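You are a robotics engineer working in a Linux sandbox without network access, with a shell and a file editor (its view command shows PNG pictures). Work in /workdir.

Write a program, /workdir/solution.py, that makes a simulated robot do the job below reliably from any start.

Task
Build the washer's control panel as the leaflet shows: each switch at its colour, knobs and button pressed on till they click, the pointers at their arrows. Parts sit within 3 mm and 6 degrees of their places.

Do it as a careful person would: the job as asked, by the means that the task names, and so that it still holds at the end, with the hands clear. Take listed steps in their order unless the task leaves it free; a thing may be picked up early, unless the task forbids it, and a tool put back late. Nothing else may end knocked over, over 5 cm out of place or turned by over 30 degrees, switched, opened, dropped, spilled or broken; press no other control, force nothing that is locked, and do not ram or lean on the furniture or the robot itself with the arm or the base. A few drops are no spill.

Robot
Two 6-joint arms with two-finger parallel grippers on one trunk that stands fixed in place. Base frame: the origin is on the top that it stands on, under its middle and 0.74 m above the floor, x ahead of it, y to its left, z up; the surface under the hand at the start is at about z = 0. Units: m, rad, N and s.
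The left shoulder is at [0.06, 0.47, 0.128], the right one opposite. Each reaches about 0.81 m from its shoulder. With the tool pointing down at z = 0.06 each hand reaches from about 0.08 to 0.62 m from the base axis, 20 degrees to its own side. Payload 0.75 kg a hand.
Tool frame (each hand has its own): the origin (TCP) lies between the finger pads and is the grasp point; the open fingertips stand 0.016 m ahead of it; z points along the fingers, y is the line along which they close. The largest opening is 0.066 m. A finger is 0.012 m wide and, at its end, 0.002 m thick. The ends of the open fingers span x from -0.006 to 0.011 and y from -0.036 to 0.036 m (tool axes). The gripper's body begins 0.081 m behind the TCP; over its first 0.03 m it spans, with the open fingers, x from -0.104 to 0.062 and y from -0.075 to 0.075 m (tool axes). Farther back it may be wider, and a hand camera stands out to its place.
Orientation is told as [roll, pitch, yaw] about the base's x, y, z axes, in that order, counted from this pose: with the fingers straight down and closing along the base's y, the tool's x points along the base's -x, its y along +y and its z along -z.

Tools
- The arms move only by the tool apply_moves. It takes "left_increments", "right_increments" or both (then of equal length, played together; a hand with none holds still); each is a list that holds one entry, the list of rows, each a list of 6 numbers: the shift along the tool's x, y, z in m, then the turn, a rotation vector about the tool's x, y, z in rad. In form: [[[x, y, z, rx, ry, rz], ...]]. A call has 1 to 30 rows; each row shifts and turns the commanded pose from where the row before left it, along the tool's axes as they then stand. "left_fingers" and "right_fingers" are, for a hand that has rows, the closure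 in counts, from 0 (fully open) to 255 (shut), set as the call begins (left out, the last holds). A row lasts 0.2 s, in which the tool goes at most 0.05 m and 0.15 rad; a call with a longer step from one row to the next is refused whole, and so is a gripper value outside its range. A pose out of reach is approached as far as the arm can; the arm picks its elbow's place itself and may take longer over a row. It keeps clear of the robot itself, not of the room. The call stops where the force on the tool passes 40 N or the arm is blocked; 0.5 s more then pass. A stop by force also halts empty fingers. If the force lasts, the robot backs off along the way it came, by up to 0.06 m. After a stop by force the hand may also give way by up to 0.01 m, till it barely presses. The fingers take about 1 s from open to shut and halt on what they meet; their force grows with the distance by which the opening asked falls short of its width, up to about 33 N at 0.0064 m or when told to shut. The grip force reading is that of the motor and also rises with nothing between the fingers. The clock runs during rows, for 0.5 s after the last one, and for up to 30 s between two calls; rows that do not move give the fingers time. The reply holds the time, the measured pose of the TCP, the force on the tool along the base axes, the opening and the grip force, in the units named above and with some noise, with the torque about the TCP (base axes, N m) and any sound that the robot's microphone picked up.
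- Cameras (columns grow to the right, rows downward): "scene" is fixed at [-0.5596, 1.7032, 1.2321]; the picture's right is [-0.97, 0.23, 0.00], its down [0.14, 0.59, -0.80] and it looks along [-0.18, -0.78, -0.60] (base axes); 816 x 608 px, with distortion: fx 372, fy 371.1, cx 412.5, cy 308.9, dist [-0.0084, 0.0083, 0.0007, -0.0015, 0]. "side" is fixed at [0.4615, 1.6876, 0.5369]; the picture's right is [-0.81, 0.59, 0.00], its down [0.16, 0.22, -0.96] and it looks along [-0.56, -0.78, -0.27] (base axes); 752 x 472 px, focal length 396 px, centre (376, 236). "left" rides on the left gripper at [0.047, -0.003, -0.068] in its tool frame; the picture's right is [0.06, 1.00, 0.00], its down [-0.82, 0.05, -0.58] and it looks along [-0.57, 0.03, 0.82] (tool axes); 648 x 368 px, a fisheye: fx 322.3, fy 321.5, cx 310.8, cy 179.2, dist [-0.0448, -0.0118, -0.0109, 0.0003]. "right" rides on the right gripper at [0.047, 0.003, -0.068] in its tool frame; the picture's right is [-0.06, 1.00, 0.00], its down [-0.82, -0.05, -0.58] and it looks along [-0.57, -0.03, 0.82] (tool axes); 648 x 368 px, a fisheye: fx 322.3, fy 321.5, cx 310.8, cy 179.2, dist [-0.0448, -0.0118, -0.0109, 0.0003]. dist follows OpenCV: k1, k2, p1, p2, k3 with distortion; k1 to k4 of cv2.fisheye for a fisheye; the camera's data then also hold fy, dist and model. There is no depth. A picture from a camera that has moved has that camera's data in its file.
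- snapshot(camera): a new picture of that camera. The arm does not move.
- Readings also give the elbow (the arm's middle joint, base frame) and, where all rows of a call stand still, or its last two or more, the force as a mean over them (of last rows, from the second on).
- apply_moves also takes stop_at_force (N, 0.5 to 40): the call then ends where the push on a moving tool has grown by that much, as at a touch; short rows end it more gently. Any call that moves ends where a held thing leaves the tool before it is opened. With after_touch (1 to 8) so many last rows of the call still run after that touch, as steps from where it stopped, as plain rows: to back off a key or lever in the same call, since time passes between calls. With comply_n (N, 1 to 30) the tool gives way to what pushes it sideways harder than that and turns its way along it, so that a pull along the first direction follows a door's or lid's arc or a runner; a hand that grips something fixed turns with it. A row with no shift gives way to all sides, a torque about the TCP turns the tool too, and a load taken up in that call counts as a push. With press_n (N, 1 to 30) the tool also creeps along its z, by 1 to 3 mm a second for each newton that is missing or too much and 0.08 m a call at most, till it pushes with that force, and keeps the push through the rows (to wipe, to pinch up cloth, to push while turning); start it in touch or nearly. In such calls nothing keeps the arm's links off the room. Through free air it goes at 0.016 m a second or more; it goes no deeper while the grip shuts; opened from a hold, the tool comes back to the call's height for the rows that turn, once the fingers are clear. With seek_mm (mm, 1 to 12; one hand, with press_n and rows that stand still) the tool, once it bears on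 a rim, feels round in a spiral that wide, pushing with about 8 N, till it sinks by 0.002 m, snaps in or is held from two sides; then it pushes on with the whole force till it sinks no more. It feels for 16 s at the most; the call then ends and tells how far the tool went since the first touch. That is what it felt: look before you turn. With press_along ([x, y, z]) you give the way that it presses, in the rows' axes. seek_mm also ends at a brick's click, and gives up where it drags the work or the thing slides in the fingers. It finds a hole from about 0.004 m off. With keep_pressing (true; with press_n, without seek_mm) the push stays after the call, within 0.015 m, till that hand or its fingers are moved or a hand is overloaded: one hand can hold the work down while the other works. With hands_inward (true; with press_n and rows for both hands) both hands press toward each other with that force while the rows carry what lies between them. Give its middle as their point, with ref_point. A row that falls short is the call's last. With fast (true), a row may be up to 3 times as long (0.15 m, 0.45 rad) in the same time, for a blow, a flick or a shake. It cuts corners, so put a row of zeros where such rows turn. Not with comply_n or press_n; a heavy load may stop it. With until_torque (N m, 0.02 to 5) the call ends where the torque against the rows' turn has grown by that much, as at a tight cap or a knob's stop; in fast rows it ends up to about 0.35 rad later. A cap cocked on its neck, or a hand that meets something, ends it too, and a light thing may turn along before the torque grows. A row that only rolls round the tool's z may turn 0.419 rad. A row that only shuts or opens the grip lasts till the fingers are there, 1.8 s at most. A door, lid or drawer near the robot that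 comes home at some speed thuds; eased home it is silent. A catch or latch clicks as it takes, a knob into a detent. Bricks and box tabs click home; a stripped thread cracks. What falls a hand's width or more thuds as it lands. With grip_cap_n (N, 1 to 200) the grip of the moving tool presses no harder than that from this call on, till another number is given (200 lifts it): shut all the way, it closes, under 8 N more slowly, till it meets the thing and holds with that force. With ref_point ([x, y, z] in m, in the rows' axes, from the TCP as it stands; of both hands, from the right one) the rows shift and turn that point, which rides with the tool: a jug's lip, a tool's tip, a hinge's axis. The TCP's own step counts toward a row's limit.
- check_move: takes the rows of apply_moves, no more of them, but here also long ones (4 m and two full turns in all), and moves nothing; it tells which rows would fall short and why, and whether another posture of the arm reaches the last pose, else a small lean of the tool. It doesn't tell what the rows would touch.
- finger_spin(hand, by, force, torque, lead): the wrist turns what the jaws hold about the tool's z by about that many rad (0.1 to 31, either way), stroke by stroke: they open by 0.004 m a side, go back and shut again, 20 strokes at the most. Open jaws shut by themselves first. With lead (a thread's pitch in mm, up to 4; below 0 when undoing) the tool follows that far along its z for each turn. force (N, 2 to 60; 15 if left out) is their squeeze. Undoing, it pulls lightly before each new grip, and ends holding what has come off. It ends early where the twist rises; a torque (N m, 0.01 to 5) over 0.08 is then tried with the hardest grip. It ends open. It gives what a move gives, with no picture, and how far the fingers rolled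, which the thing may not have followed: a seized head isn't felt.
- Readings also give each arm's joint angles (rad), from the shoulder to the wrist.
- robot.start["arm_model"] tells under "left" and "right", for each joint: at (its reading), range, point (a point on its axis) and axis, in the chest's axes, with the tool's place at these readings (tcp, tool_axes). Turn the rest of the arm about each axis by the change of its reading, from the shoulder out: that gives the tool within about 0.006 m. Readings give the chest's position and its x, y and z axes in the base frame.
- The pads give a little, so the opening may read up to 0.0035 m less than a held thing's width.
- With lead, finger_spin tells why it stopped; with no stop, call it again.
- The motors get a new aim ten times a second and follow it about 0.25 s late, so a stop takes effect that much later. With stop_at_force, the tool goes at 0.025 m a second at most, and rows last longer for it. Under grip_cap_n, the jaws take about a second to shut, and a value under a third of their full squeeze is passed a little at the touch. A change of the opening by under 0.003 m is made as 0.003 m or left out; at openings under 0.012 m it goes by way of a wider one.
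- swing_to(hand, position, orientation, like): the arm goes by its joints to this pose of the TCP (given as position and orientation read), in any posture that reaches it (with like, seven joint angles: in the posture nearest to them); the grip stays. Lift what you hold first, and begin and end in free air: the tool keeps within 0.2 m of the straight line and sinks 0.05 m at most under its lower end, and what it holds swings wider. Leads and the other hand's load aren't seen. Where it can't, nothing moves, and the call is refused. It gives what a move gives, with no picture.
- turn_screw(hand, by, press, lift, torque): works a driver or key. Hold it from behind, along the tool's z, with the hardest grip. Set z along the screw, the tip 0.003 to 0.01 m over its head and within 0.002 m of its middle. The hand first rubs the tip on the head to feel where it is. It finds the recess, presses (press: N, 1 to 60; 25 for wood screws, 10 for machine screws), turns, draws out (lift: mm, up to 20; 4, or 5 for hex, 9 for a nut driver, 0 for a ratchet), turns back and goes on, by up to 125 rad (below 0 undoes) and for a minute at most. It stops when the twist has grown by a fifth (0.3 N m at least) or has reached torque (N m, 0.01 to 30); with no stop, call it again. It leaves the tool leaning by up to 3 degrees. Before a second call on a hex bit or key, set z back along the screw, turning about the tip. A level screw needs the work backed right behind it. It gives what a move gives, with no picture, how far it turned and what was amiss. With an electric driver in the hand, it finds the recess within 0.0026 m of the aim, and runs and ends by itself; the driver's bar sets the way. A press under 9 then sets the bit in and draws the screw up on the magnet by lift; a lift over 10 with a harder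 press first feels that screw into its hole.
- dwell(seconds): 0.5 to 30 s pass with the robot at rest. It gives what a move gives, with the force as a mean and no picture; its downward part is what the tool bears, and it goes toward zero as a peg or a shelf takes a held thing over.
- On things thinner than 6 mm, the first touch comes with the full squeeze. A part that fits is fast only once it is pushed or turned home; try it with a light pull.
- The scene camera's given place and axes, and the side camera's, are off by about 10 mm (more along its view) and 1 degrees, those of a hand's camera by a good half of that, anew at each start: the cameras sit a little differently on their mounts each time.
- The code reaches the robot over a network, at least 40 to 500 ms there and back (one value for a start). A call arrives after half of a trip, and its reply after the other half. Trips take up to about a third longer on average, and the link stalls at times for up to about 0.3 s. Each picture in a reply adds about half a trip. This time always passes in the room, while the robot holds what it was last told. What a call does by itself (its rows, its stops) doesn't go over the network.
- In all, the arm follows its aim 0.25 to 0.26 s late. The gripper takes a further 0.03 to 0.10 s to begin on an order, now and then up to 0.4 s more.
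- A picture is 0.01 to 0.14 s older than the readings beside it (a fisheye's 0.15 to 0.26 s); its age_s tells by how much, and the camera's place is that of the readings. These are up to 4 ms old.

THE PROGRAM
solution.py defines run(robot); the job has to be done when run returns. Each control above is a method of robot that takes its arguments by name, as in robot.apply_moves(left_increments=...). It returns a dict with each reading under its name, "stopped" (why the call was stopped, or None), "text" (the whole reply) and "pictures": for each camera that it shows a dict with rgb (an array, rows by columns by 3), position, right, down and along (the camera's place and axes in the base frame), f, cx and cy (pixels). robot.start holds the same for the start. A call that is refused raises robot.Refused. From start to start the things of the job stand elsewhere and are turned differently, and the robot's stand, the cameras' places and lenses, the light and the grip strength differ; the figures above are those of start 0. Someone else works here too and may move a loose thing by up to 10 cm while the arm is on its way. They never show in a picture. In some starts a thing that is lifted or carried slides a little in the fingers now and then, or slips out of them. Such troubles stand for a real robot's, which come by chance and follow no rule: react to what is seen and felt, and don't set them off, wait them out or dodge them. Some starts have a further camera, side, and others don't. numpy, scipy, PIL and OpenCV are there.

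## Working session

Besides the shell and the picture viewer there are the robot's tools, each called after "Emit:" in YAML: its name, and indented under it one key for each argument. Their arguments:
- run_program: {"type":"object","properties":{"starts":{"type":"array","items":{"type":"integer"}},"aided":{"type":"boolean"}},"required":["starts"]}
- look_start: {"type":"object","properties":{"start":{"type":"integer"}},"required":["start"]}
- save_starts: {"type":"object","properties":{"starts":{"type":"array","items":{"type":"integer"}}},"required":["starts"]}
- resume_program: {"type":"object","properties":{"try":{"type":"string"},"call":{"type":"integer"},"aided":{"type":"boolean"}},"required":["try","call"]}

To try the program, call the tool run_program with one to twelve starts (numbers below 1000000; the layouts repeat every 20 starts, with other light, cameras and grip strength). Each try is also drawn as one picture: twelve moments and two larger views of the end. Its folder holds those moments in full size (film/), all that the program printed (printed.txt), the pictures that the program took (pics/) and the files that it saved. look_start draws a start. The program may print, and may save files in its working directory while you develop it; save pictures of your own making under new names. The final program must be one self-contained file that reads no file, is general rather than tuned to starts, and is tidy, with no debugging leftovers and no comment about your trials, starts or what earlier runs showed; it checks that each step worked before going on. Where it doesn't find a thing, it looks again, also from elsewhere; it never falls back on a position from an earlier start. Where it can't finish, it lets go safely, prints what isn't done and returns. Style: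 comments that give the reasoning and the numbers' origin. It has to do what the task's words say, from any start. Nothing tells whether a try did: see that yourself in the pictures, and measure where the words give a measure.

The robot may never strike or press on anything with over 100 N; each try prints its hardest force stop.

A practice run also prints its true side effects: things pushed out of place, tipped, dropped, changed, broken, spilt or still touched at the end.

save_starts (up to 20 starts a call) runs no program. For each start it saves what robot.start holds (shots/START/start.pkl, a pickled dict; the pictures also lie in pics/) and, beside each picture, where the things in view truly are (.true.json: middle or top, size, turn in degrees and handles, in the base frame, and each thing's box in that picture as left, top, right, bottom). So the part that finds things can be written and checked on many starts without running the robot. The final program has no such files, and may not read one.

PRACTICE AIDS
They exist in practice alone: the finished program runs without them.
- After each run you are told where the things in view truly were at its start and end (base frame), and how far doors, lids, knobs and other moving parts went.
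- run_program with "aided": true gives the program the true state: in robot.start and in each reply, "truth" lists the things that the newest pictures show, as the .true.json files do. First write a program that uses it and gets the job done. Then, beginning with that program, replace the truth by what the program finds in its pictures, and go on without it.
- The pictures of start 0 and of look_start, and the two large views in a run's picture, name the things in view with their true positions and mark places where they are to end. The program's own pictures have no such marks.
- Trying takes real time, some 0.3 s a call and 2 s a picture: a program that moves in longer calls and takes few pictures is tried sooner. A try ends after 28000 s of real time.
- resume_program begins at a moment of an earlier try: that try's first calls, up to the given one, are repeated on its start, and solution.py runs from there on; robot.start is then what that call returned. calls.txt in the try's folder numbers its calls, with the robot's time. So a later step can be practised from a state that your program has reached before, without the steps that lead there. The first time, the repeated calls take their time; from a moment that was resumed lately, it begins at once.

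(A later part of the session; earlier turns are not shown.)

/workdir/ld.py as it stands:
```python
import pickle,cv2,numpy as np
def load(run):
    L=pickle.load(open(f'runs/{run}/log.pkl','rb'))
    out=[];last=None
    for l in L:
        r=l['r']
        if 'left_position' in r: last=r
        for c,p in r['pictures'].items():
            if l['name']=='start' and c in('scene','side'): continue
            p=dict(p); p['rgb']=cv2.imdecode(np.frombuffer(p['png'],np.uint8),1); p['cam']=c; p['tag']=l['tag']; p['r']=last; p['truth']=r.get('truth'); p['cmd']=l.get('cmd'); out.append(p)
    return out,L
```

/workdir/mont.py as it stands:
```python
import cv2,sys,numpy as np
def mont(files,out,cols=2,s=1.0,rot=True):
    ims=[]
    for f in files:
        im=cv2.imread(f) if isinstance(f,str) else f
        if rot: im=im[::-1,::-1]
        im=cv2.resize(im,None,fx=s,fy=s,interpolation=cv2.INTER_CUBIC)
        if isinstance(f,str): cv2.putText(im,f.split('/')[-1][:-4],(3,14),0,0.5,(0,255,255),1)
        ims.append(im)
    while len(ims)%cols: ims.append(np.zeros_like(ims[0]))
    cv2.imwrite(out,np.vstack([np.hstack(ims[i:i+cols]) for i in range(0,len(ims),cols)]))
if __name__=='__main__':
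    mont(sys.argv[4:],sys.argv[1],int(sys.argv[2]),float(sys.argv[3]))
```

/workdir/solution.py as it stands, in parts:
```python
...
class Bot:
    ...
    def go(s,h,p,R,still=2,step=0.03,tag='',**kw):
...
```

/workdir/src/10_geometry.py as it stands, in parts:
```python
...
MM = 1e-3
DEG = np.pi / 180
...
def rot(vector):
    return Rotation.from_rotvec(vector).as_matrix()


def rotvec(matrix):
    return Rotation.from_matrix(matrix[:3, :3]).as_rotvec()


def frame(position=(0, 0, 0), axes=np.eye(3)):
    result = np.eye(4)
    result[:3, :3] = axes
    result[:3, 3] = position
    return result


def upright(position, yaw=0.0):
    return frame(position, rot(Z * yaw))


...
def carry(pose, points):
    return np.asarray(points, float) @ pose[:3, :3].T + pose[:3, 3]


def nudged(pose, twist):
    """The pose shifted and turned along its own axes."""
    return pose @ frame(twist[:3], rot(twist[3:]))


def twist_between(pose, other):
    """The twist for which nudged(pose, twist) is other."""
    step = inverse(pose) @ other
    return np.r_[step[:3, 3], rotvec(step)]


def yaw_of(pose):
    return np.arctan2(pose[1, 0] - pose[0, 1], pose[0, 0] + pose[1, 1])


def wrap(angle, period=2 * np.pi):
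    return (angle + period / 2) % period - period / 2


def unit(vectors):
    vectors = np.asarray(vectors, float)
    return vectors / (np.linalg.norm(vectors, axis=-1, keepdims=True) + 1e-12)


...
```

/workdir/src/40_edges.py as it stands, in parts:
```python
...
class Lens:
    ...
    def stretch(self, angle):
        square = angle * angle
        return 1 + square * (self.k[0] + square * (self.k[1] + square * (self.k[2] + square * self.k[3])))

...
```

```bash
cd /workdir && cat > src/50_arm.py <<'E'
# ---------------------------------------------------------------------------
# Arms
# ---------------------------------------------------------------------------

# The readings list seven joints, of which the third is a dummy.
JOINTS = [0, 1, 3, 4, 5, 6]
# Each joint is a spring (N m / rad) that has to be wound up by so much (rad, backward and
# forward) before friction lets the joint go. Both are measured on slow moves in free air.
STIFFNESS = np.array([80, 125, 220, 30, 100, 8.0])
WIND_BACK = np.array([-3.5, -18, -8, -3, -3.5, -3]) * 1e-3
WIND_FORTH = np.array([3.5, 11, 7, 3, 3.5, 3]) * 1e-3
WRIST = np.array([0, 0, -0.2])
OPENING = 0.066
DOWN = np.diag([-1.0, 1, -1])


class Chain:
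    """An arm's kinematics, from robot.start["arm_model"]."""

    def __init__(self, model, chest):
        self.at = np.array(model["at"])[JOINTS]
        self.limits = np.array(model["range"])[JOINTS]
        self.points = carry(chest, model["point"])[JOINTS]
        self.axes = unit(np.array(model["axis"])[JOINTS] @ chest[:3, :3].T)
        self.tool = chest @ frame(model["tcp"], rot(rotvec(np.transpose(model["tool_axes"]))))
        self.shoulder = self.points[1]

    def forward(self, joints):
        """The tool's pose, and its motion (base axes) for a turn of each joint."""
        turns = rot(self.axes * (joints - self.at)[:, None])
        link, axes, points = np.eye(4), [], []
        for axis, point, turn in zip(self.axes, self.points, turns):
            axes.append(link[:3, :3] @ axis)
            points.append(carry(link, point))
            link = link @ frame(point - turn @ point, turn)
        tool = link @ self.tool
        return tool, np.vstack([np.cross(axes, tool[:3, 3] - points).T, np.transpose(axes)])

    def refine(self, pose, joints):
        """The joint angles near the given ones that put the tool at a pose, or None."""
        for _ in range(30):
            tool, jacobian = self.forward(joints)
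            error = np.r_[pose[:3, 3] - tool[:3, 3], rotvec(pose[:3, :3] @ tool[:3, :3].T)]
            if np.abs(error).max() < 1e-6:
                return joints
            step = np.linalg.solve(jacobian.T @ jacobian + 1e-6 * np.eye(6), jacobian.T @ error)
            joints = joints + step / max(1, np.abs(step).max() / 0.5)
        return None

    def solve(self, pose):
        """The joint angles for a pose with the elbow up and the wrist bent down, or None."""
        now, wanted = carry(self.tool, WRIST) - self.shoulder, carry(pose, WRIST) - self.shoulder
        swing = wrap(np.arctan2(wanted[1], wanted[0]) - np.arctan2(now[1], now[0]))
        joints = self.at + [swing * self.axes[0, 2], 0, 0, 0, 0, 0]
        tool, jacobian = self.forward(joints)
        joints[5] += wrap(yaw_of(pose @ frame(axes=tool[:3, :3].T))) * np.sign(jacobian[5, 5])
        joints = self.refine(pose, joints)
        return None if joints is None else wrap(joints)

    def reaches(self, pose, spare=0.0):
        """Whether the arm gets there with some travel left in each joint and some reach to spare."""
        # Upper arm and forearm add up to 0.606 m; the last centimetre is too near full stretch.
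        if np.linalg.norm(carry(pose, WRIST) - self.shoulder) > 0.596 - spare:
            return False
        joints = self.solve(pose)
        return joints is not None and bool(
            np.all((joints > self.limits[:, 0] + 0.1) & (joints < self.limits[:, 1] - 0.1))
            and joints[4] > 0.3 and abs(joints[3]) < 1.6)


class Arm:
    """One arm: where its hand truly is, and moves that allow for its soft joints with friction.

    The true joint angles differ from the read ones by constant offsets and by a sag that grows
    with the lever of the hand's weight. All poses that go in and out are true ones.
    """

    def __init__(self, robot, side):
        self.robot, self.side = robot, side
        start = robot.start
        chest = frame(start["chest position"], rot(rotvec(np.transpose(start["chest axes"]))))
        self.chain = Chain(start["arm_model"][side], chest)
        self.offsets, self.sag = np.zeros(6), np.zeros(6)
        self.closure = 0
        self.take(start)
        self.command = self.chain.forward(self.joints)[0]

    def take(self, reply):
        def reading(name):
            return np.array(reply[f"{self.side}_{name}"])

        self.reply = reply
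        read = frame(reading("position"), Rotation.from_euler("xyz", reading("orientation")).as_matrix() @ DOWN)
        # The pose is given more finely than the joint angles.
        coarse = reading("joint angles")[JOINTS]
        fine = self.chain.refine(read, coarse)
        self.joints = coarse if fine is None or np.abs(fine - coarse).max() > 0.01 else fine
        self.width = float(reading("gripper_width"))
        # Force and torque are the joints' torques in another guise; this recovers them.
        force = reading("mean force" if f"{self.side}_mean force" in reply else "wrist_force")
        jacobian = self.chain.forward(self.joints)[1]
        at_wrist = jacobian[:3] + np.cross(jacobian[3:].T, read[:3, :3] @ WRIST).T
        self.wound = -np.r_[(force @ at_wrist)[:3], (reading("torque") @ jacobian[3:])[3:]] / STIFFNESS

    def bend(self, joints):
        return self.offsets - self.sag * self.chain.forward(joints)[1][2]

    def pose_at(self, joints):
        return self.chain.forward(joints + self.bend(joints))[0]

    @property
    def tool(self):
        return self.pose_at(self.joints)

    def joints_for(self, pose):
        joints = self.chain.solve(pose)
        return None if joints is None else joints - self.bend(joints)

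    def reaches(self, pose, spare=0.0):
        if not self.chain.reaches(pose, spare):
            return False
        return self.chain.reaches(self.chain.forward(self.joints_for(pose))[0], spare)

    def send(self, poses, rest=2, **options):
        """Moves the command through these poses, a row each."""
        rows, before = [], self.command
        for pose in poses:
            rows.append(twist_between(before, pose).tolist())
            before = pose
        rows += [[0.0] * 6] * rest
        for first in range(0, len(rows), 30):
            self.take(self.robot.apply_moves(**{f"{self.side}_increments": [rows[first:first + 30]],
                                                f"{self.side}_fingers": self.closure}, **options))
            if self.reply["stopped"]:
                self.command = self.chain.forward(self.joints + self.wound)[0]
                return False
        self.command = before
        return True

    def path(self, start, end, step):
        """Poses along a straight line between two sets of joint angles, the wrist turning as they ask."""
        first, last = self.chain.forward(start)[0], self.chain.forward(end)[0]
        count = max(1, np.linalg.norm(last[:3, 3] - first[:3, 3]) / step)
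        while True:
            count = int(np.ceil(count))
            poses = [frame(first[:3, 3] + share * (last[:3, 3] - first[:3, 3]),
                           self.chain.forward(start + share * (end - start))[0][:3, :3])
                     for share in np.linspace(0, 1, count + 1)]
            # A row may turn by 0.15 rad.
            most = max(np.linalg.norm(twist_between(a, b)[3:]) for a, b in zip(poses, poses[1:]))
            if most < 0.14:
                return poses[1:]
            count *= most / 0.135

    def winding(self, way):
        """How far the aim has to lead each joint so that it goes this way, or else rests."""
        share = np.clip(0.5 + way / 2e-3, 0, 1)
        return WIND_BACK + share * (WIND_FORTH - WIND_BACK)

    def move(self, pose, step=0.03, **options):
        goal = self.joints_for(pose)
        aimed = self.chain.refine(self.command, self.joints)
        start = self.joints if aimed is None else aimed
        way = self.path(start, goal, step)
        # On a straight line a joint may turn back near the end; its last direction counts.
        near = self.chain.refine(way[-2], goal) if len(way) > 2 else self.joints
        aim = goal + self.winding(goal - near)
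        return self.send(self.path(start, aim, step), **options)

    def error(self, pose):
        """How far the tool is off a pose: shift and turn in base axes."""
        tool = self.tool
        return np.r_[pose[:3, 3] - tool[:3, 3], rotvec(pose[:3, :3] @ tool[:3, :3].T)]
E
cat > exp/log.py <<'E'


import pickle, time


class Recorder:
    """Wraps the robot and keeps every reply."""
    def __init__(s, robot):
        s._robot = robot; s.start = robot.start; s.Refused = robot.Refused; s.log = []; s.tag = ''
        s.rec('start', {}, robot.start)
    def rec(s, name, kw, r):
        d = {k: v for k, v in r.items() if k != 'pictures'}
        d['pictures'] = {c: {**{k: v for k, v in p.items() if k != 'rgb'}, 'png': cv2.imencode('.png', np.ascontiguousarray(p['rgb']))[1].tobytes()} for c, p in r.get('pictures', {}).items()}
        s.log.append(dict(name=name, kw=kw, r=d, tag=s.tag))
    def __getattr__(s, name):
        def call(**kw):
            r = getattr(s._robot, name)(**kw); s.rec('snap' if name == 'snapshot' else name, kw, r); return r
        return call
    def save(s): pickle.dump(s.log, open('log.pkl', 'wb'))


np.set_printoptions(precision=1, suppress=True, linewidth=200)
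def things(r, name): return [t for t in r['truth'] if name in t['name']]
def truthT(t): return upright([t['centre'][0], t['centre'][1], t['foot_top_z'][0]], t['yaw'] * DEG)
def tw(t): return np.r_[t[:3] / MM, t[3:] / DEG]
E
cat > exp/e3.py <<'E'

def view(target, az, el, dist):
    """Tool pose whose camera looks at target, heading az, el below level."""
    R = rot(Z * az) @ rot(Y * (el - 55 * DEG)) @ DOWN
    along = R @ [-0.57, 0, 0.82]
    return frame(np.array(target) - dist * along - R @ [0.047, 0, -0.068], R)

def run(robot):
    robot = Recorder(robot); t0 = time.time()
    try: work(robot)
    finally: robot.save(); print('real', time.time() - t0)

def work(robot):
    A = {s: Arm(robot, s) for s in ('left', 'right')}
    T = robot.start
    rng = np.random.default_rng(int(T['left_position'][0] * 1e4))
    def snap(a, tag):
        robot.tag = tag; robot.snapshot(camera=a.side); robot.tag = ''
    def look(a, target, az, el, dist, tag):
        for k in range(12):
            p = view(target, az + (k + 1) // 2 * (-1) ** k * 25 * DEG, el * DEG, dist)
            w = carry(p, WRIST); c = carry(p, [0.06, 0, -0.09])
            if a.reaches(p, 0.01) and p[2, 3] > 0.075 and max(w[0], c[0]) < 0.5 and min(np.hypot(*w[:2]), np.hypot(*c[:2])) > 0.17: break
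        else: print('no view', tag); return
        ok = a.move(p)
        print(a.side, tag, ok or a.reply['stopped'], tw(a.error(p)), (a.chain.refine(a.command, a.joints) - a.joints - a.wound) * 1e3)
        snap(a, tag)
    park = {'left': frame([0.25, 0.4, 0.22], DOWN), 'right': frame([0.25, -0.4, 0.22], DOWN)}
    ch = truthT(things(T, 'chassis')[0])
    A['right'].move(park['right'])
    for side in ('left', 'right'):
        a = A[side]; sh = a.chain.shoulder
        head = lambda p: np.arctan2(p[1] - sh[1], p[0] - sh[0])
        sg = 1 if side == 'left' else -1
        for y in (0.38, 0.2, 0.02):
            look(a, [0.36, sg * y, 0], 0, 75, 0.3, 'survey')
        c = ch[:3, 3]
        for az, el, d in ((0, 55, 0.25), (50, 60, 0.2), (-50, 60, 0.2), (0, 75, 0.2), (0, 42, 0.24), (100, 50, 0.2)):
            look(a, c, head(c) + az * DEG, el, d, 'chassis')
        for t in things(T, 'switch' if side == 'left' else 'knob') + (things(T, 'button') if side == 'right' else []):
            if 'tray' in t['name']: continue
            c = np.array(t['centre']); az = rng.uniform(0, 6.3)
            for k, (el, d) in enumerate(((55, 0.165), (42, 0.185), (68, 0.16))):
                look(a, c, az + 2.1 * k, el, d, t['name'])
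        if side == 'right':
            t = things(T, 'fascia')[0]; c = np.array(t['centre'])
            for az, el, d in ((90, 65, 0.22), (-90, 65, 0.22), (0, 55, 0.19), (180, 55, 0.19), (45, 45, 0.22), (-90, 42, 0.22)):
                look(a, c, (t['yaw'] + az) * DEG, el, d, 'fascia')
        for f in (90, 160, 255, 0):
            a.closure = f; a.send([], rest=7); snap(a, f'fing{f}')
        p = frame(a.tool[:3, 3] + [0, 0, 0.01], DOWN)
        p[0, 3] = min(p[0, 3], 0.35)
        for k in range(4):
            p[2, 3] -= 0.005
            for i in range(4):
                a.move(p); print('settle', k, i, tw(a.error(p)))
        a.move(park[side])
    # drag the chassis by an end wall
    best = None
    for side, a in A.items():
        for end in (-1, 1):
            for turn in (0, np.pi):
                g = frame([end * 0.1325, 0.022, 0.035], rot(Z * (np.pi / 2 + turn)) @ DOWN)
                for dy, dyaw in ((0.07, 0.6), (-0.07, 0.6), (0.07, -0.6), (-0.07, -0.6)):
                    goal = upright(ch[:3, 3] + [0, dy, 0], yaw_of(ch) + dyaw)
                    if a.reaches(ch @ g, 0.02) and a.reaches(goal @ g, 0.02) and min(np.hypot(*(ch @ g)[:2, 3]), np.hypot(*(goal @ g)[:2, 3])) > 0.18:
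                        cost = abs(goal[1, 3] - 0.03) + 0.1 * abs(np.sin(yaw_of(goal))) + 0.05 * abs(a.joints_for(ch @ g)[5])
                        if best is None or cost < best[0]: best = (cost, a, g, goal)
    if best is None: print('no drag'); return
    _, a, g, goal = best
    up = frame([0, 0, 0.07])
    a.move(up @ ch @ g); a.move(ch @ g); snap(a, 'wall')
    a.closure = 255; a.send([], rest=8); print('width', a.width); snap(a, 'wall')
    a.move(frame([0, 0, 0.05]) @ ch @ g, 0.01); snap(a, 'wall'); print(things(robot.log[-1]['r'], 'chassis'))
    a.move(frame([0, 0, 0.05]) @ goal @ g, 0.01); a.move(goal @ g, 0.01); snap(a, 'wall')
    a.closure = 0; a.send([], rest=8); a.move(up @ goal @ g); snap(a, 'wall')
E
cat src/10_geometry.py src/50_arm.py exp/log.py exp/e3.py > solution.py
cat > fake.py <<'E'
"""A kinematic stand-in to catch slips of the pen before a run."""
import pickle,sys,json,glob,os
exec(open('/workdir/solution.py').read())
class Fake:
    class Refused(Exception): pass
    def __init__(s,st):
        s.start=pickle.load(open(f'/workdir/shots/{st}/start.pkl','rb'))
        th={}
        for f in glob.glob(f'/workdir/shots/{st}/pics/*.true.json'):
            for t in json.load(open(f))['things']: th[(t['name'],tuple(t['centre']))]=t
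        s.start['truth']=list(th.values()); s.r=dict(s.start); s.arms={h:Arm(s,h) for h in('left','right')}; s.rows=0
    def apply_moves(s,**kw):
        for h,a in s.arms.items():
            for r in kw.get(h+'_increments',[[]])[0]:
                assert np.linalg.norm(r[:3])<=0.05 and np.linalg.norm(r[3:])<=0.15,r
                a.command=nudged(a.command,np.array(r)); q=a.chain.refine(a.command,a.joints); s.rows+=1
                if q is None or np.any(q<a.chain.limits[:,0]) or np.any(q>a.chain.limits[:,1]): print('OUT OF REACH',h,q)
                else: a.joints=q
            s.r[h+'_position']=a.command[:3,3]; s.r[h+'_orientation']=Rotation.from_matrix(a.command[:3,:3]@DOWN).as_euler('xyz'); s.r[h+'_joint angles']=np.insert(a.joints,2,0)
        return {**s.r,'pictures':{}}
    def snapshot(s,camera): return dict(pictures={camera:s.start['pictures'][camera]},truth=s.start['truth'],stopped=None)
os.chdir('/tmp')
for st in sys.argv[1:]:
    f=Fake(int(st)); run(f); print('rows',f.rows)
E
python3 fake.py 1 3 6 16 | grep -v -e True -e settle
```

```text
no view survey
no view survey
width 0.0659
[{'name': 'panel chassis', 'centre': [0.349, 0.04, 0.021], 'size': [0.276, 0.092, 0.042], 'yaw': 167.0, 'tilt': 0, 'foot_top_z': [0.0, 0.042], 'box': [166, -95, 315, 204]}]
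real 4.13530158996582
rows 1208
no view survey
no view survey
no view chassis
no view chassis
no view chassis
width 0.066
[{'name': 'panel chassis', 'centre': [0.235, 0.12, 0.021], 'size': [0.276, 0.092, 0.042], 'yaw': 16.0, 'tilt': 0, 'foot_top_z': [0.0, 0.042], 'box': [233, -147, 435, 99]}]
real 3.9847981929779053
rows 1106
no view survey
no view survey
width 0.066
[{'name': 'panel chassis', 'centre': [0.341, -0.004, 0.021], 'size': [0.276, 0.092, 0.042], 'yaw': -94.0, 'tilt': 0, 'foot_top_z': [0.0, 0.042], 'box': [68, -45, 420, 126]}]
real 4.1697211265563965
rows 1176
no view survey
no view survey
width 0.066
[{'name': 'panel chassis', 'centre': [0.234, 0.022, 0.021], 'size': [0.276, 0.092, 0.042], 'yaw': -12.0, 'tilt': 0, 'foot_top_z': [0.0, 0.042], 'box': [223, -143, 441, 114]}]
real 4.596392393112183
rows 1284
```

Emit:
run_program:
  starts: [1,3,6,16]
  aided: true

```text
start 1: the program ran to its end; ended at 341 s after 173 calls; force stops 1, the hardest at 40 N; side effects: none; picture: runs/004_start1/film.png
truly, at the start (base frame, m): panel chassis middle [0.349, 0.04, 0.021], turned 167.0 degrees; blue switch middle [0.427, 0.397, 0.026], turned -83.0 degrees; red switch middle [0.337, 0.374, 0.026], turned -57.0 degrees; black switch middle [0.404, 0.323, 0.026], turned -58.0 degrees; yellow switch middle [0.282, 0.369, 0.026], turned -77.0 degrees; green switch middle [0.283, 0.227, 0.026], turned 89.0 degrees; printed fascia middle [0.448, -0.365, 0.024], turned -149.0 degrees; small knob middle [0.291, -0.094, 0.01], turned 116.0 degrees; small knob middle [0.331, -0.158, 0.014], turned 85.0 degrees; large knob middle [0.376, -0.09, 0.01], turned -136.0 degrees; small knob middle [0.435, -0.176, 0.014], turned 6.0 degrees; start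 button middle [0.494, -0.22, 0.012], turned -90.0 degrees; beige knob tray middle [0.382, -0.265, 0.007], turned -90.0 degrees; beige switch tray middle [0.361, 0.337, 0.006], turned -91.0 degrees; panel leaflet middle [0.642, 0.04, 0.133], turned -90.0 degrees
truly, at the end (base frame, m): panel chassis middle [0.347, -0.025, 0.021], turned -158.0 degrees; blue switch middle [0.427, 0.397, 0.026], turned -83.0 degrees; red switch middle [0.284, 0.292, 0.026], turned -52.0 degrees; black switch middle [0.404, 0.323, 0.026], turned -58.0 degrees; yellow switch middle [0.282, 0.369, 0.026], turned -77.0 degrees; green switch middle [0.283, 0.227, 0.026], turned 89.0 degrees; printed fascia middle [0.448, -0.365, 0.024], turned -149.0 degrees; small knob middle [0.297, -0.109, 0.01], turned 127.0 degrees; small knob middle [0.331, -0.158, 0.014], turned 85.0 degrees; large knob middle [0.376, -0.09, 0.01], turned -136.0 degrees; small knob middle [0.435, -0.176, 0.014], turned 6.0 degrees; start button middle [0.494, -0.22, 0.012], turned -90.0 degrees; beige knob tray middle [0.382, -0.265, 0.007], turned -90.0 degrees; beige switch tray middle [0.361, 0.337, 0.006], turned -91.0 degrees; blue tape gun middle [0.161, 0.744, 0.029], turned 10.0 degrees; panel leaflet middle [0.642, 0.04, 0.133], turned -90.0 degrees
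  -0.1  0.2  0.3] [-0.8  7.6 -9.4  3.   4.7 -5.8]
right small knob True [ 1.1  0.9  0.9  0.1 -0.1  0.1] [-1.3  4.5 -2.8  3.7  3.7 -3.2]
right small knob True [ 0.7  1.  -0.9 -0.3 -0.1  0.2] [ 3.9  8.5 -8.4 -3.5  3.5  7.7]
right small knob True [ 0.9  1.7  2.1 -0.  -0.4 -0.2] [ 3.9  0.6 -5.1 -7.2 -0.7  8.5]
right large knob True [-0.2  0.7 -1.1  0.1  0.   0.3] [ 1.5  2.6  0.7  2.2 -3.5 -0.3]
right large knob True [-1.  -0.8 -2.1 -0.3  0.2  0. ] [ 0.1  0.5  2.6 -3.1 -5.3 -3.2]
right large knob True [-0.3  1.7 -0.7  0.   0.2 -0.1] [ 1.6  2.1 -9.1 -4.1  0.4 -1.1]
right small knob True [-1.   2.5 -0.8 -0.1 -0.   0.1] [ 2.3  4.3 -5.7 -3.2  2.2  5.8]
right small knob True [ 1.5  2.4  1.2 -0.4 -0.3  0.2] [  7.2   4.8 -10.   -6.1   0.9  16.3]
right small knob True [ 0.9  0.9 -0.9  0.  -0.2  0.2] [-0.1  4.  -2.4 -1.  -3.8  1.4]
right start button True [ 2.5  1.8  4.3 -0.1 -1.1  0.1] [ 5.7  1.9 -3.7 -9.4 -0.3  6.2]
right start button True [ 1.8  1.4  3.8 -0.5 -0.7  0.2] [  6.4  -1.6  -8.5 -12.4   1.1   4.7]
right start button True [ 1.1  0.9 -0.8 -0.3 -0.1 -0.1] [ 4.   6.1 -7.6 -6.1  1.4  8.5]
right fascia True [ 1.   1.   3.7 -0.6 -0.4  0.2] [  7.    2.9 -10.3 -13.3   9.9  13.3]
right fascia True [ 0.   1.5  1.1 -0.6 -0.2  0.1] [ 10.4  -3.5  -4.5 -11.8   2.1  14.9]
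right fascia True [ 0.2 -0.1 -0.7 -0.6 -0.3 -0.1] [  6.1  -2.4  -1.  -12.6  -3.2  13.2]
right fascia True [ 1.3  1.1  2.5 -0.7 -0.4 -0.1] [ 10.6  -0.7  -6.2 -16.8   3.4  13.9]
right fascia True [-0.3  0.4 -0.6 -0.5 -0.2 -0.4] [  3.9   2.   -0.9 -11.3   1.   11.7]
right fascia True [ 0.  -1.3  5.5 -1.  -0.7 -0.1] [  3.3 -13.3   0.2 -14.1  -1.1  13.9]
settle 0 0 [ 0.4  1.1  1.9 -1.2 -0.2 -0.4]
settle 0 1 [ 0.1  0.7  1.1 -0.8 -0.1  0.1]
settle 0 2 [-0.2  0.7  0.7 -0.8  0.   0.1]
settle 0 3 [-0.4  0.6  0.4 -0.8  0.1  0.1]
settle 1 0 [ 0.9  0.6  2.8 -0.8 -0.1 -0.2]
settle 1 1 [ 1.1  0.6  2.6 -0.9 -0.2 -0.2]
settle 1 2 [ 0.6  0.2  2.1 -0.9 -0.1 -0.2]
settle 1 3 [ 0.4  0.2  1.7 -0.9 -0.  -0.2]
settle 2 0 [ 0.8  0.1  2.5 -0.9 -0.1 -0.2]
settle 2 1 [ 0.5  0.2  1.8 -0.9 -0.1 -0.2]
settle 2 2 [ 0.2  0.2  1.4 -0.9 -0.1 -0.2]
settle 2 3 [ 0.1  0.3  0.9 -0.9 -0.  -0.2]
settle 3 0 [ 1.1  0.2  2.3 -0.9 -0.1 -0.2]
settle 3 1 [ 0.8  0.1  1.3 -0.9 -0.1 -0.1]
settle 3 2 [ 0.5  0.1  0.8 -0.9 -0.  -0.1]
settle 3 3 [ 0.1  0.   0.8 -0.8 -0.  -0.1]
width 0.0115
[{'name': 'panel chassis', 'centre': [0.352, 0.038, 0.034], 'size': [0.276, 0.092, 0.042], 'yaw': 168.0, 'tilt': 6, 'foot_top_z': [-0.001, 0.069]}]
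real 461.7444911003113

start 3: the program ran to its end; ended at 297 s after 167 calls; force stops 0; side effects: none; picture: runs/004_start3/film.png
truly, at the start (base frame, m): panel chassis middle [0.235, 0.12, 0.021], turned 16.0 degrees; blue switch middle [0.397, 0.456, 0.026], turned -82.0 degrees; red switch middle [0.337, 0.366, 0.026], turned 11.0 degrees; black switch middle [0.387, 0.248, 0.022], turned -37.0 degrees; yellow switch middle [0.252, 0.426, 0.026], turned -76.0 degrees; green switch middle [0.222, 0.317, 0.026], turned -172.0 degrees; printed fascia middle [0.274, -0.334, 0.024], turned -174.0 degrees; small knob middle [0.231, -0.187, 0.014], turned -122.0 degrees; small knob middle [0.255, -0.11, 0.014], turned 47.0 degrees; large knob middle [0.361, -0.233, 0.014], turned 172.0 degrees; small knob middle [0.398, -0.041, 0.01], turned -78.0 degrees; start button middle [0.444, -0.17, 0.012], turned -90.0 degrees; beige knob tray middle [0.332, -0.215, 0.007], turned -90.0 degrees; panel leaflet middle [0.592, 0.09, 0.133], turned -90.0 degrees; beige switch tray middle [0.332, 0.395, 0.006], turned -90.0 degrees
truly, at the end (base frame, m): panel chassis middle [0.241, 0.043, 0.021], turned -13.0 degrees; blue switch middle [0.397, 0.456, 0.026], turned -82.0 degrees; red switch middle [0.337, 0.366, 0.026], turned 11.0 degrees; black switch middle [0.307, 0.24, 0.022], turned -37.0 degrees; yellow switch middle [0.252, 0.426, 0.026], turned -76.0 degrees; green switch middle [0.222, 0.317, 0.026], turned -172.0 degrees; printed fascia middle [0.274, -0.334, 0.024], turned -174.0 degrees; small knob middle [0.231, -0.187, 0.014], turned -122.0 degrees; small knob middle [0.255, -0.11, 0.014], turned 47.0 degrees; large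 knob middle [0.361, -0.233, 0.014], turned 172.0 degrees; small knob middle [0.398, -0.041, 0.01], turned -78.0 degrees; start button middle [0.444, -0.17, 0.012], turned -90.0 degrees; panel leaflet middle [0.592, 0.09, 0.133], turned -90.0 degrees; beige knob tray middle [0.332, -0.215, 0.007], turned -90.0 degrees; beige switch tray middle [0.332, 0.395, 0.006], turned -90.0 degrees
 0.   5.1  0.9 -0.6 -0. ] [  1.5 -25.   22.6   2.3 -16.5   2. ]
right small knob True [-0.5 -0.4  6.4  1.  -0.6 -0.3] [  0.1 -21.8  11.3   2.3 -10.4   3.8]
right large knob True [-1.3 -1.3  4.1  0.7 -0.8  0.2] [ -0.5 -22.3  16.3  -1.4 -12.8   2.2]
right large knob True [-0.9 -1.5  1.1  0.3 -0.5 -0.3] [ -5.5 -15.1  11.5   4.7 -10.8  -8.5]
right large knob True [-1.1 -2.1  2.8  0.4 -0.4 -0.4] [ -1.4 -14.8  12.6  -2.2 -11.8   6. ]
right small knob True [-0.  -0.7  5.8  0.7 -0.8 -0.3] [  2.  -20.4  17.1  -2.5 -13.2   8.5]
right small knob True [-0.8  0.1 11.4  1.  -1.  -0.1] [ -2.2 -30.3  17.5   3.7 -10.8  -2. ]
right small knob True [-1.7 -0.4  7.1  1.2 -0.5 -0.4] [  2.4 -36.   37.4   5.2 -26.7   3.5]
right start button True [-2.5 -0.3 13.9  1.4 -1.3 -0. ] [  0.6 -41.8  41.    2.3 -25.3   5.2]
right start button True [-0.8 -1.2 10.4  1.4 -0.7 -0.2] [  0.5 -28.9  20.9   1.4 -16.    1.1]
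right start button True [-1.4 -0.7  5.1  0.6 -0.8  0.1] [ -4.5 -23.4  20.3   0.1 -13.5  -0. ]
right fascia True [-2.  -0.  -0.6  0.  -0.4  0.2] [  5.  -12.4   9.6  -1.4  -8.6   5.4]
right fascia True [-2.2 -1.5  2.1  0.4 -0.7 -0.1] [ -3.2 -10.4  11.4   0.4  -2.8   1.4]
right fascia True [-1.7 -2.4  0.4  0.2 -0.4 -0.3] [ -0.9 -12.3  12.4   0.5  -9.    0.7]
right fascia stopped in row 26 (right hand): the arm was blocked (upper arm on something outside); the commanded pose is now the measured one [-2.2  1.5 10.4  2.2 -2.7 -1.8] [ 0.  0.  0.  0. -0.  0.]
right fascia True [-6.   5.9 18.3  2.  -2.5  1.1] [ 22.4 -57.9  12.3  -3.4  -4.8   4.9]
right fascia True [-2.1  2.4  8.8  1.4 -2.   1. ] [-12.5 -48.7   4.6  26.3   8.7 -37.6]
settle 0 0 [-0.7  2.5  9.   1.5 -1.9  1.1]
settle 0 1 [ 1.3  2.9  8.8  1.4 -2.5  0.9]
settle 0 2 [ 1.1  3.3  8.8  1.5 -2.4  0.9]
settle 0 3 [ 1.1  3.2  8.8  1.4 -2.4  0.9]
settle 1 0 [-1.5  2.8  5.9  1.3 -1.4  0.9]
settle 1 1 [-1.1  2.9  6.2  1.3 -1.5  1. ]
settle 1 2 [-1.   2.9  6.3  1.3 -1.5  1. ]
settle 1 3 [-0.7  3.   6.2  1.3 -1.5  1. ]
settle 2 0 [-1.9  2.5  3.8  1.2 -0.9  1. ]
settle 2 1 [-1.7  2.5  4.1  1.2 -1.   1. ]
settle 2 2 [-1.4  2.5  4.3  1.2 -1.   1. ]
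settle 2 3 [-1.3  2.5  4.4  1.2 -1.1  1. ]
settle 3 0 [-2.3  2.6  3.4  1.2 -1.   1. ]
settle 3 1 [-2.1  2.6  3.7  1.2 -1.1  1. ]
settle 3 2 [-1.6  2.4  4.2  1.3 -1.1  1. ]
settle 3 3 [-1.4  2.5  4.4  1.3 -1.2  1. ]
width 0.0116
[{'name': 'panel chassis', 'centre': [0.236, 0.119, 0.039], 'size': [0.276, 0.092, 0.042], 'yaw': 18.0, 'tilt': 8, 'foot_top_z': [-0.001, 0.08]}]
real 443.2236661911011

start 6: the program ran to its end; ended at 312 s after 175 calls; force stops 0; side effects: none; picture: runs/004_start6/film.png
truly, at the start (base frame, m): panel chassis middle [0.341, -0.004, 0.021], turned -94.0 degrees; blue switch middle [0.435, 0.367, 0.026], turned -79.0 degrees; red switch middle [0.386, 0.316, 0.026], turned -70.0 degrees; black switch middle [0.457, 0.12, 0.022], turned 124.0 degrees; yellow switch middle [0.302, 0.342, 0.026], turned -82.0 degrees; green switch middle [0.353, 0.205, 0.026], turned 63.0 degrees; printed fascia middle [0.395, -0.46, 0.025], turned -3.0 degrees; small knob middle [0.272, -0.31, 0.014], turned 71.0 degrees; small knob middle [0.309, -0.26, 0.014], turned -134.0 degrees; large knob middle [0.363, -0.293, 0.014], turned -79.0 degrees; small knob middle [0.421, -0.267, 0.014], turned -34.0 degrees; start button middle [0.475, -0.3, 0.012], turned -94.0 degrees; beige switch tray middle [0.373, 0.303, 0.006], turned -87.0 degrees; panel leaflet middle [0.642, -0.01, 0.133], turned -90.0 degrees; beige knob tray middle [0.361, -0.338, 0.007], turned -94.0 degrees
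truly, at the end (base frame, m): panel chassis middle [0.35, 0.04, 0.032], turned -117.0 degrees; blue switch middle [0.436, 0.366, 0.026], turned -79.0 degrees; red switch middle [0.387, 0.315, 0.026], turned -70.0 degrees; black switch middle [0.449, 0.102, 0.023], turned 127.0 degrees; yellow switch middle [0.303, 0.341, 0.026], turned -82.0 degrees; green switch middle [0.355, 0.204, 0.026], turned 63.0 degrees; printed fascia middle [0.395, -0.46, 0.025], turned -3.0 degrees; small knob middle [0.272, -0.31, 0.014], turned 71.0 degrees; small knob middle [0.309, -0.26, 0.014], turned -134.0 degrees; large knob middle [0.363, -0.293, 0.014], turned -79.0 degrees; small knob middle [0.421, -0.267, 0.014], turned -34.0 degrees; start button middle [0.475, -0.3, 0.012], turned -94.0 degrees; beige switch tray middle [0.374, 0.302, 0.006], turned -87.0 degrees; beige knob tray middle [0.361, -0.338, 0.007], turned -94.0 degrees; panel leaflet middle [0.642, -0.01, 0.133], turned -90.0 degrees
 -0.5  0.1] [ 4.6  3.1 -1.1 -4.  -2.  12. ]
right small knob True [-0.   0.2 -1.  -0.1 -0.1 -0.1] [ 2.7  5.6  3.6 -2.8 -2.5 -5.6]
right small knob True [-0.4 -0.5 -2.4 -0.2  0.   0.2] [ -0.5  -0.5   3.   -1.1  -7.2 -11.1]
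right small knob True [ 0.2 -0.8 -1.2 -0.1 -0.1 -0.1] [ 1.2 -0.3  3.7 -4.3 -6.1 11. ]
right large knob True [ 1.3 -0.7 -0.3 -0.3 -0.2 -0. ] [-1.8  4.3 -0.8 -5.7  0.1  3.2]
right large knob True [-0.4 -0.3 -1.8  0.1 -0.3 -0.1] [ -0.6   0.6   9.   -5.1 -10.    6.9]
right large knob True [ 0.9 -1.7 -0.5  0.  -0.7  0.3] [ -3.2  -3.1  11.   -7.  -13.   -6.7]
right small knob True [ 0.2 -0.4 -0.3 -0.4 -0.3  0. ] [ 2.  -4.3  1.2 -8.6 -5.6 -0.2]
right small knob True [ 1.  -1.  -0.3  0.  -0.4 -0.1] [ 0.5 -4.6  8.2 -3.  -8.3 -0.7]
right small knob True [ 0.7  0.   1.5 -0.1 -0.8  0.2] [  2.3  -4.1   4.3  -7.5 -10.    5.6]
right start button True [-1.1 -0.6  0.6 -0.3 -0.4  0. ] [ 1.8 -7.6  6.1 -7.7 -7.3 11.5]
right start button True [ 0.8 -0.6  0.2 -0.3 -0.5 -0.1] [ 2.4 -3.2  3.5 -7.7 -3.8 10.1]
right start button True [ 0.2 -1.5  3.8 -0.1 -1.   0.2] [ -0.2  -8.7  12.4 -10.1  -9.3   4.9]
right fascia True [-1.3 -0.9  1.1 -0.8 -0.5  0.1] [  2.5 -13.3   9.5 -13.9 -10.2  11.8]
right fascia True [-1.1 -1.2 -1.  -0.6 -0.4 -0.1] [  3.8  -5.1  11.1 -11.9 -15.5   5.5]
right fascia True [-0.2 -0.9 -1.7 -0.7 -0.2  0.2] [  5.9  -4.4   6.2 -13.  -10.5  17.5]
right fascia True [ 0.9 -2.5  1.1 -0.7 -0.3  0.4] [-0.2 -0.9  0.2 -9.8 -3.3 -0.1]
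right fascia True [ 0.1 -2.   0.5 -1.1  0.1  0.1] [  5.9  -7.1  -2.7 -17.9  -4.1  19.5]
right fascia True [-0.3 -0.7 -0.1 -0.5 -0.4 -0.1] [ 5.6  0.3  6.3 -9.8 -1.7 12.9]
settle 0 0 [ 0.5 -1.2 -0.2 -0.3 -0.3  0.1]
settle 0 1 [ 0.7 -0.9 -0.1 -0.3 -0.3  0.1]
settle 0 2 [ 0.3 -0.6  0.9 -0.4 -0.1  0.1]
settle 0 3 [ 0.8 -0.6 -0.7 -0.3 -0.3  0.1]
settle 1 0 [-0.2 -1.  -1.6 -0.3 -0.3  0.1]
settle 1 1 [-0.1 -0.7 -1.1 -0.4 -0.3  0.1]
settle 1 2 [ 0.  -0.6 -1.1 -0.4 -0.3  0.1]
settle 1 3 [-0.2 -0.7 -0.7 -0.4 -0.1  0.1]
settle 2 0 [-0.8 -0.8 -2.4 -0.3 -0.1  0.1]
settle 2 1 [-0.6 -0.7 -2.1 -0.3 -0.2  0.1]
settle 2 2 [-0.  -0.5 -1.5 -0.3 -0.2  0.1]
settle 2 3 [-0.2 -0.7 -0.4 -0.3 -0.1  0.1]
settle 3 0 [-0.4 -0.8 -2.3 -0.3 -0.2  0.1]
settle 3 1 [-0.1 -0.7 -0.8 -0.3 -0.2  0.1]
settle 3 2 [ 0.7 -0.2 -0.8 -0.2 -0.3  0.1]
settle 3 3 [ 0.2 -0.5  0.7 -0.2 -0.4  0.1]
width 0.0116
[{'name': 'panel chassis', 'centre': [0.34, -0.002, 0.039], 'size': [0.276, 0.092, 0.042], 'yaw': -92.0, 'tilt': 8, 'foot_top_z': [-0.001, 0.079]}]
real 442.7233815193176

start 16: the program ran to its end; ended at 362 s after 178 calls; force stops 1, the hardest at 40 N; side effects: none; picture: runs/004_start16/film.png
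truly, at the start (base frame, m): panel chassis middle [0.234, 0.022, 0.021], turned -12.0 degrees; blue switch middle [0.372, 0.36, 0.026], turned -78.0 degrees; red switch middle [0.307, 0.274, 0.026], turned -30.0 degrees; black switch middle [0.38, 0.24, 0.026], turned -82.0 degrees; yellow switch middle [0.235, 0.263, 0.026], turned -126.0 degrees; green switch middle [0.285, 0.188, 0.026], turned 77.0 degrees; printed fascia middle [0.409, -0.429, 0.025], turned -154.0 degrees; small knob middle [0.22, -0.244, 0.014], turned -50.0 degrees; small knob middle [0.273, -0.3, 0.014], turned -18.0 degrees; large knob middle [0.37, -0.137, 0.01], turned -48.0 degrees; small knob middle [0.385, -0.255, 0.014], turned -29.0 degrees; start button middle [0.441, -0.284, 0.012], turned -89.0 degrees; beige knob tray middle [0.33, -0.331, 0.007], turned -89.0 degrees; panel leaflet middle [0.592, -0.01, 0.133], turned -90.0 degrees; beige switch tray middle [0.311, 0.295, 0.006], turned -86.0 degrees
truly, at the end (base frame, m): panel chassis middle [0.225, 0.087, 0.021], turned 19.0 degrees; blue switch middle [0.371, 0.363, 0.026], turned -78.0 degrees; red switch middle [0.307, 0.277, 0.026], turned -30.0 degrees; black switch middle [0.379, 0.243, 0.026], turned -82.0 degrees; yellow switch middle [0.234, 0.266, 0.026], turned -125.0 degrees; green switch middle [0.285, 0.191, 0.026], turned 77.0 degrees; printed fascia middle [0.409, -0.429, 0.025], turned -154.0 degrees; small knob middle [0.22, -0.244, 0.014], turned -50.0 degrees; small knob middle [0.273, -0.3, 0.014], turned -18.0 degrees; large knob middle [0.37, -0.137, 0.01], turned -48.0 degrees; small knob middle [0.385, -0.255, 0.014], turned -29.0 degrees; start button middle [0.441, -0.284, 0.012], turned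 -89.0 degrees; beige switch tray middle [0.31, 0.299, 0.006], turned -86.0 degrees; beige knob tray middle [0.33, -0.331, 0.007], turned -89.0 degrees; panel leaflet middle [0.592, -0.01, 0.133], turned -90.0 degrees
-6.9]
right small knob True [-1.3 -1.2  0.   0.4  0.4  0.3] [ -4.6   2.    2.2   8.8  -3.1 -12.7]
right small knob True [-1.6 -1.1 -1.8 -0.1  0.7 -0. ] [-5.5 -2.2  4.2  8.  -1.2 -9.8]
right small knob True [-0.4 -0.  -0.8 -0.2  0.2  0.2] [ 1.3  7.3 -0.  -2.   3.8 -3.3]
right small knob True [-0.3 -0.5 -1.9 -0.3  0.3 -0.2] [ 2.6 -0.2  0.5 -3.4 -2.3 -2. ]
right large knob True [ 0.7  1.1  1.8  0.4  0.4 -0.1] [ 0.3  2.6 -7.1 10.1  6.6 -5.2]
right large knob True [-2.1  0.2  0.8  0.1  0.1  0.1] [ 0.7 -6.5  6.1  6.3 -1.8 -3.2]
right large knob True [-0.6  0.5  0.2  0.4  0.4 -0.1] [ 0.2 -5.3 -0.4  8.6 -1.1 -3.2]
right small knob True [-0.4  1.6  1.3  0.2 -0.1  0.2] [ 0.6  1.7 -0.1  0.9  1.7  2.7]
right small knob True [-0.2 -0.6 -2.9 -0.2  0.3  0.4] [-3.2  3.4  0.6  6.3 -1.7 -6.3]
right small knob True [ 0.5  0.7  0.2  0.1 -0.   0.3] [ 1.5  4.6 -0.7  2.  -0.2 -3.2]
right start button True [-0.4  0.7 -0.3  0.2 -0.2  0.1] [ 0.6 -1.4  3.1  2.4 -2.1 -5.8]
right start button True [ 0.3  0.3  2.3 -0.2 -0.1  0.1] [ 2.3 -3.8 -6.1 -4.   5.9 -1. ]
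right start button True [-1.4 -0.6 -0.1  0.   0.2 -0.1] [ 1.1 -2.4  4.3 -0.2 -3.8  1.3]
right fascia True [-0.5 -1.4  0.6 -0.3 -0.1  0.3] [-2.  -3.   2.8 -5.   2.3 -9.5]
right fascia True [ 0.1  0.1 -0.4 -0.5  0.2  0.1] [ 1.6  3.4 -4.2 -9.9  0.7  7.7]
right fascia True [-0.4 -0.3  0.8 -0.1 -0.2 -0.2] [ 1.  -1.   3.5 -4.  -2.1 -1.3]
right fascia True [ 0.  -0.2 -0.9 -0.3  0.3  0.1] [ 2.7  0.6 -2.  -8.6  0.9 -0.3]
right fascia True [ 0.2  0.4  0.3 -0.1 -0.2 -0.3] [ 1.5  2.3  0.7 -4.6 -0.4  9.4]
right fascia True [ 0.3 -0.9  1.3 -0.7 -0.2  0.2] [-0.5 -3.9 -5.3 -5.4  3.   7.5]
settle 0 0 [ 0.3 -1.7 -0.2 -0.6  0.1 -0.3]
settle 0 1 [-0.5 -1.4 -0.1 -0.3  0.3 -0.3]
settle 0 2 [-0.4  0.7  0.  -0.3  0.3  0.1]
settle 0 3 [ 0.4 -0.5 -0.2 -0.4  0.1 -0. ]
settle 1 0 [ 1.1 -0.8 -0.6 -0.4 -0.  -0.1]
settle 1 1 [ 0.9 -1.2 -0.3 -0.5 -0.1 -0.1]
settle 1 2 [ 0.1 -1.3 -0.3 -0.4  0.1 -0.1]
settle 1 3 [-0.1 -1.3 -0.4 -0.4  0.2 -0.1]
settle 2 0 [-0.3 -0.9 -0.1 -0.4  0.1 -0.1]
settle 2 1 [-0.1 -1.1  0.  -0.5 -0.  -0.1]
settle 2 2 [ 0.  -1.2 -0.1 -0.4 -0.  -0.2]
settle 2 3 [-1.2 -1.2  0.1 -0.3  0.4 -0.2]
settle 3 0 [ 0.8 -0.4  0.5 -0.3  0.3 -0. ]
settle 3 1 [ 1.2 -0.5  1.5 -0.4 -0.2  0. ]
settle 3 2 [ 0.1 -1.  -0.7 -0.3  0.1 -0.1]
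settle 3 3 [-0.4 -1.2  0.1 -0.4  0.1 -0.1]
width 0.0108
[{'name': 'panel chassis', 'centre': [0.232, 0.021, 0.037], 'size': [0.276, 0.092, 0.042], 'yaw': -13.0, 'tilt': 7, 'foot_top_z': [-0.001, 0.075]}]
real 491.3888964653015
```

```bash
cd /workdir && grep -n -h -e stopped -e "no view" runs/004_start*/printed.txt | cut -c1-260; cat > an7.py <<'E'
from lib import *
np.set_printoptions(precision=2,suppress=True,linewidth=220)
for st in (1,3,6,16):
    L=pickle.load(open(f'runs/004_start{st}/log.pkl','rb'))
    for i,l in enumerate(L):
        r=l['r']
        if l['name']=='apply_moves' and (r['stopped'] or (i>len(L)-13 and st==3)):
            h='left' if 'left_increments' in l['kw'] else 'right'
            print(st,i,h,r['time_s'],r[h+'_position'],r[h+'_orientation'],r[h+'_joint angles'],r[h+'_wrist_force'],r[h+'_torque'],r[h+'_elbow'],r[h+'_gripper_width'],r[h+'_gripper_force'],r['stopped'])
print(L[-2]['r']['text'])
E
python3 an7.py
```

```text
3:no view survey
43:no view survey
3:no view survey
43:no view survey
3:no view survey
43:no view survey
45:no view chassis
46:no view chassis
47:no view chassis
68:right fascia stopped in row 26 (right hand): the arm was blocked (upper arm on something outside); the commanded pose is now the measured one [-2.2  1.5 10.4  2.2 -2.7 -1.8] [ 0.  0.  0.  0. -0.  0.]
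3:no view survey
43:no view survey
1 168 right 331.4 [0.2143, 0.0301, 0.0427] [0.005, 0.091, 1.356] [1.272, 0.754, 0.0, 1.035, -0.002, 1.445, -0.084] [-5.8, -19.4, -7.1] [0.26, 0.16, -0.21] [0.1332, -0.2321, 0.306] 0.0115 28.1 stopped in row 3 (right hand): the force on the tool passed its limit at 40 N (the readings are from after the stop); the commanded pose is now the measured one
3 1 right 2.4 [0.2617, -0.3406, 0.2183] [-0.014, 0.021, 0.019] [0.571, -0.377, 0.0, 1.984, 0.0, 1.56, 0.55] [-1.4, 1.3, -6.3] [0.06, -0.17, 0.03] [0.0141, -0.5, 0.4291] 0.066 0.0 stopped in row 9 (right hand): the arm was blocked (upper arm on something outside); the commanded pose is now the measured one
3 123 right 229.1 [0.2152, -0.3419, 0.1014] [-0.033, 0.051, 0.136] [0.691, -0.387, 0.0, 2.398, 0.0, 1.192, 0.553] [-1.6, 1.3, -2.6] [-0.12, 0.09, 0.01] [0.0148, -0.5071, 0.428] 0.066 0.0 stopped in row 26 (right hand): the arm was blocked (upper arm on something outside); the commanded pose is now the measured one
3 154 right 275.8 [0.2649, -0.4137, 0.175] [-0.035, 0.047, -0.033] [0.284, -0.433, 0.0, 2.175, -0.019, 1.457, 0.319] [0.7, -1.1, 1.2] [-0.04, 0.02, 0.04] [-0.0089, -0.4902, 0.4248] 0.0657 0.0 stopped in row 6 (right hand): the arm was blocked (upper arm on something outside); the commanded pose is now the measured one
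3 156 left 280.5 [0.3582, 0.1771, 0.0357] [0.004, -0.003, -1.288] [0.778, 0.353, 0.0, 1.756, -0.003, 1.03, -0.51] [1.1, -2.6, 3.8] [0.25, 0.29, 0.0] [0.1741, 0.3581, 0.3888] 0.0657 0.1 None
3 158 left 283.6 [0.357, 0.1773, 0.0341] [-0.005, 0.002, -1.307] [0.777, 0.356, 0.0, 1.756, 0.003, 1.033, -0.534] [-3.9, 1.0, 4.6] [-0.1, -0.1, -0.31] [0.1738, 0.3579, 0.3881] 0.0116 30.7 None
3 160 left 286.1 [0.3547, 0.1792, 0.0715] [-0.018, 0.033, -1.32] [0.78, 0.311, 0.0, 1.686, -0.003, 1.183, -0.538] [-1.6, -1.0, -16.8] [0.07, -0.64, -0.34] [0.1662, 0.3661, 0.3951] 0.0122 30.4 None
3 162 left 290.2 [0.3741, 0.0327, 0.0773] [0.0, 0.02, -1.886] [0.953, 0.723, 0.0, 0.97, -0.016, 1.461, -0.932] [-8.4, 17.6, -9.1] [-0.32, -0.34, 0.04] [0.2009, 0.2721, 0.3139] 0.0122 31.0 None
3 163 left 292.4 [0.3753, 0.0335, 0.0368] [0.005, 0.01, -1.887] [0.949, 0.747, 0.0, 1.065, -0.012, 1.333, -0.935] [7.2, -8.6, 14.0] [0.57, 0.32, 0.01] [0.204, 0.2689, 0.3081] 0.0109 31.3 None
3 165 left 295.3 [0.3719, 0.0318, 0.0312] [-0.003, 0.01, -1.888] [0.955, 0.756, 0.0, 1.066, -0.007, 1.328, -0.934] [0.9, -0.5, 2.8] [0.1, 0.14, -0.02] [0.2039, 0.267, 0.3059] 0.066 0.1 None
3 166 left 297.1 [0.3694, 0.0302, 0.0966] [-0.012, 0.014, -1.895] [0.96, 0.716, 0.0, 0.918, -0.005, 1.525, -0.937] [1.5, -1.1, -5.6] [-0.16, -0.05, -0.02] [0.199, 0.272, 0.3151] 0.066 0.0 None
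16 173 left 352.0 [0.3656, 0.0344, 0.0444] [-0.044, 0.056, -1.733] [0.962, 0.771, 0.0, 0.993, -0.009, 1.449, -0.77] [-11.4, 15.2, -8.9] [-0.3, -0.54, 0.01] [0.204, 0.2629, 0.301] 0.0112 32.8 stopped in row 3 (left hand): the force on the tool passed its limit at 40 N (the readings are from after the stop); the commanded pose is now the measured one
time_s: 361.7
left_position: [0.3454, 0.1612, 0.0966]
left_orientation: [-0.005, 0.026, -1.192]
left_wrist_force: [0.5, 0.3, -6.9]
left_mean force: [-0.02, -0.31, -6.66]
left_torque: [-0.27, -0.17, 0.06]
left_gripper_width: 0.066
left_gripper_force: 0.0
left_joint angles: [0.827, 0.291, 0.0, 1.625, -0.005, 1.251, -0.363]
left_elbow: [0.1571, 0.3639, 0.3979]
right_position: [0.2474, -0.3986, 0.2265]
right_orientation: [0.007, -0.017, 0.001]
right_wrist_force: [-0.3, -0.1, -1.4]
right_mean force: [-0.52, -0.48, -0.96]
right_torque: [0.08, -0.09, 0.02]
right_gripper_width: 0.066
right_gripper_force: 0.0
right_joint angles: [0.363, -0.539, 0.0, 2.077, 0.002, 1.587, 0.36]
right_elbow: [-0.036, -0.5071, 0.4162]
left joints allow a turn about the tool's z of: [2.618, -3.316]
chest position: [0.0002, -0.0002, 0.1279]
chest axes: [[1.0, 0.0, 0.0], [0.0, 1.0, 0.0], [0.0, 0.0, 1.0]]
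stops so far: 1, the hardest at 40 N
```

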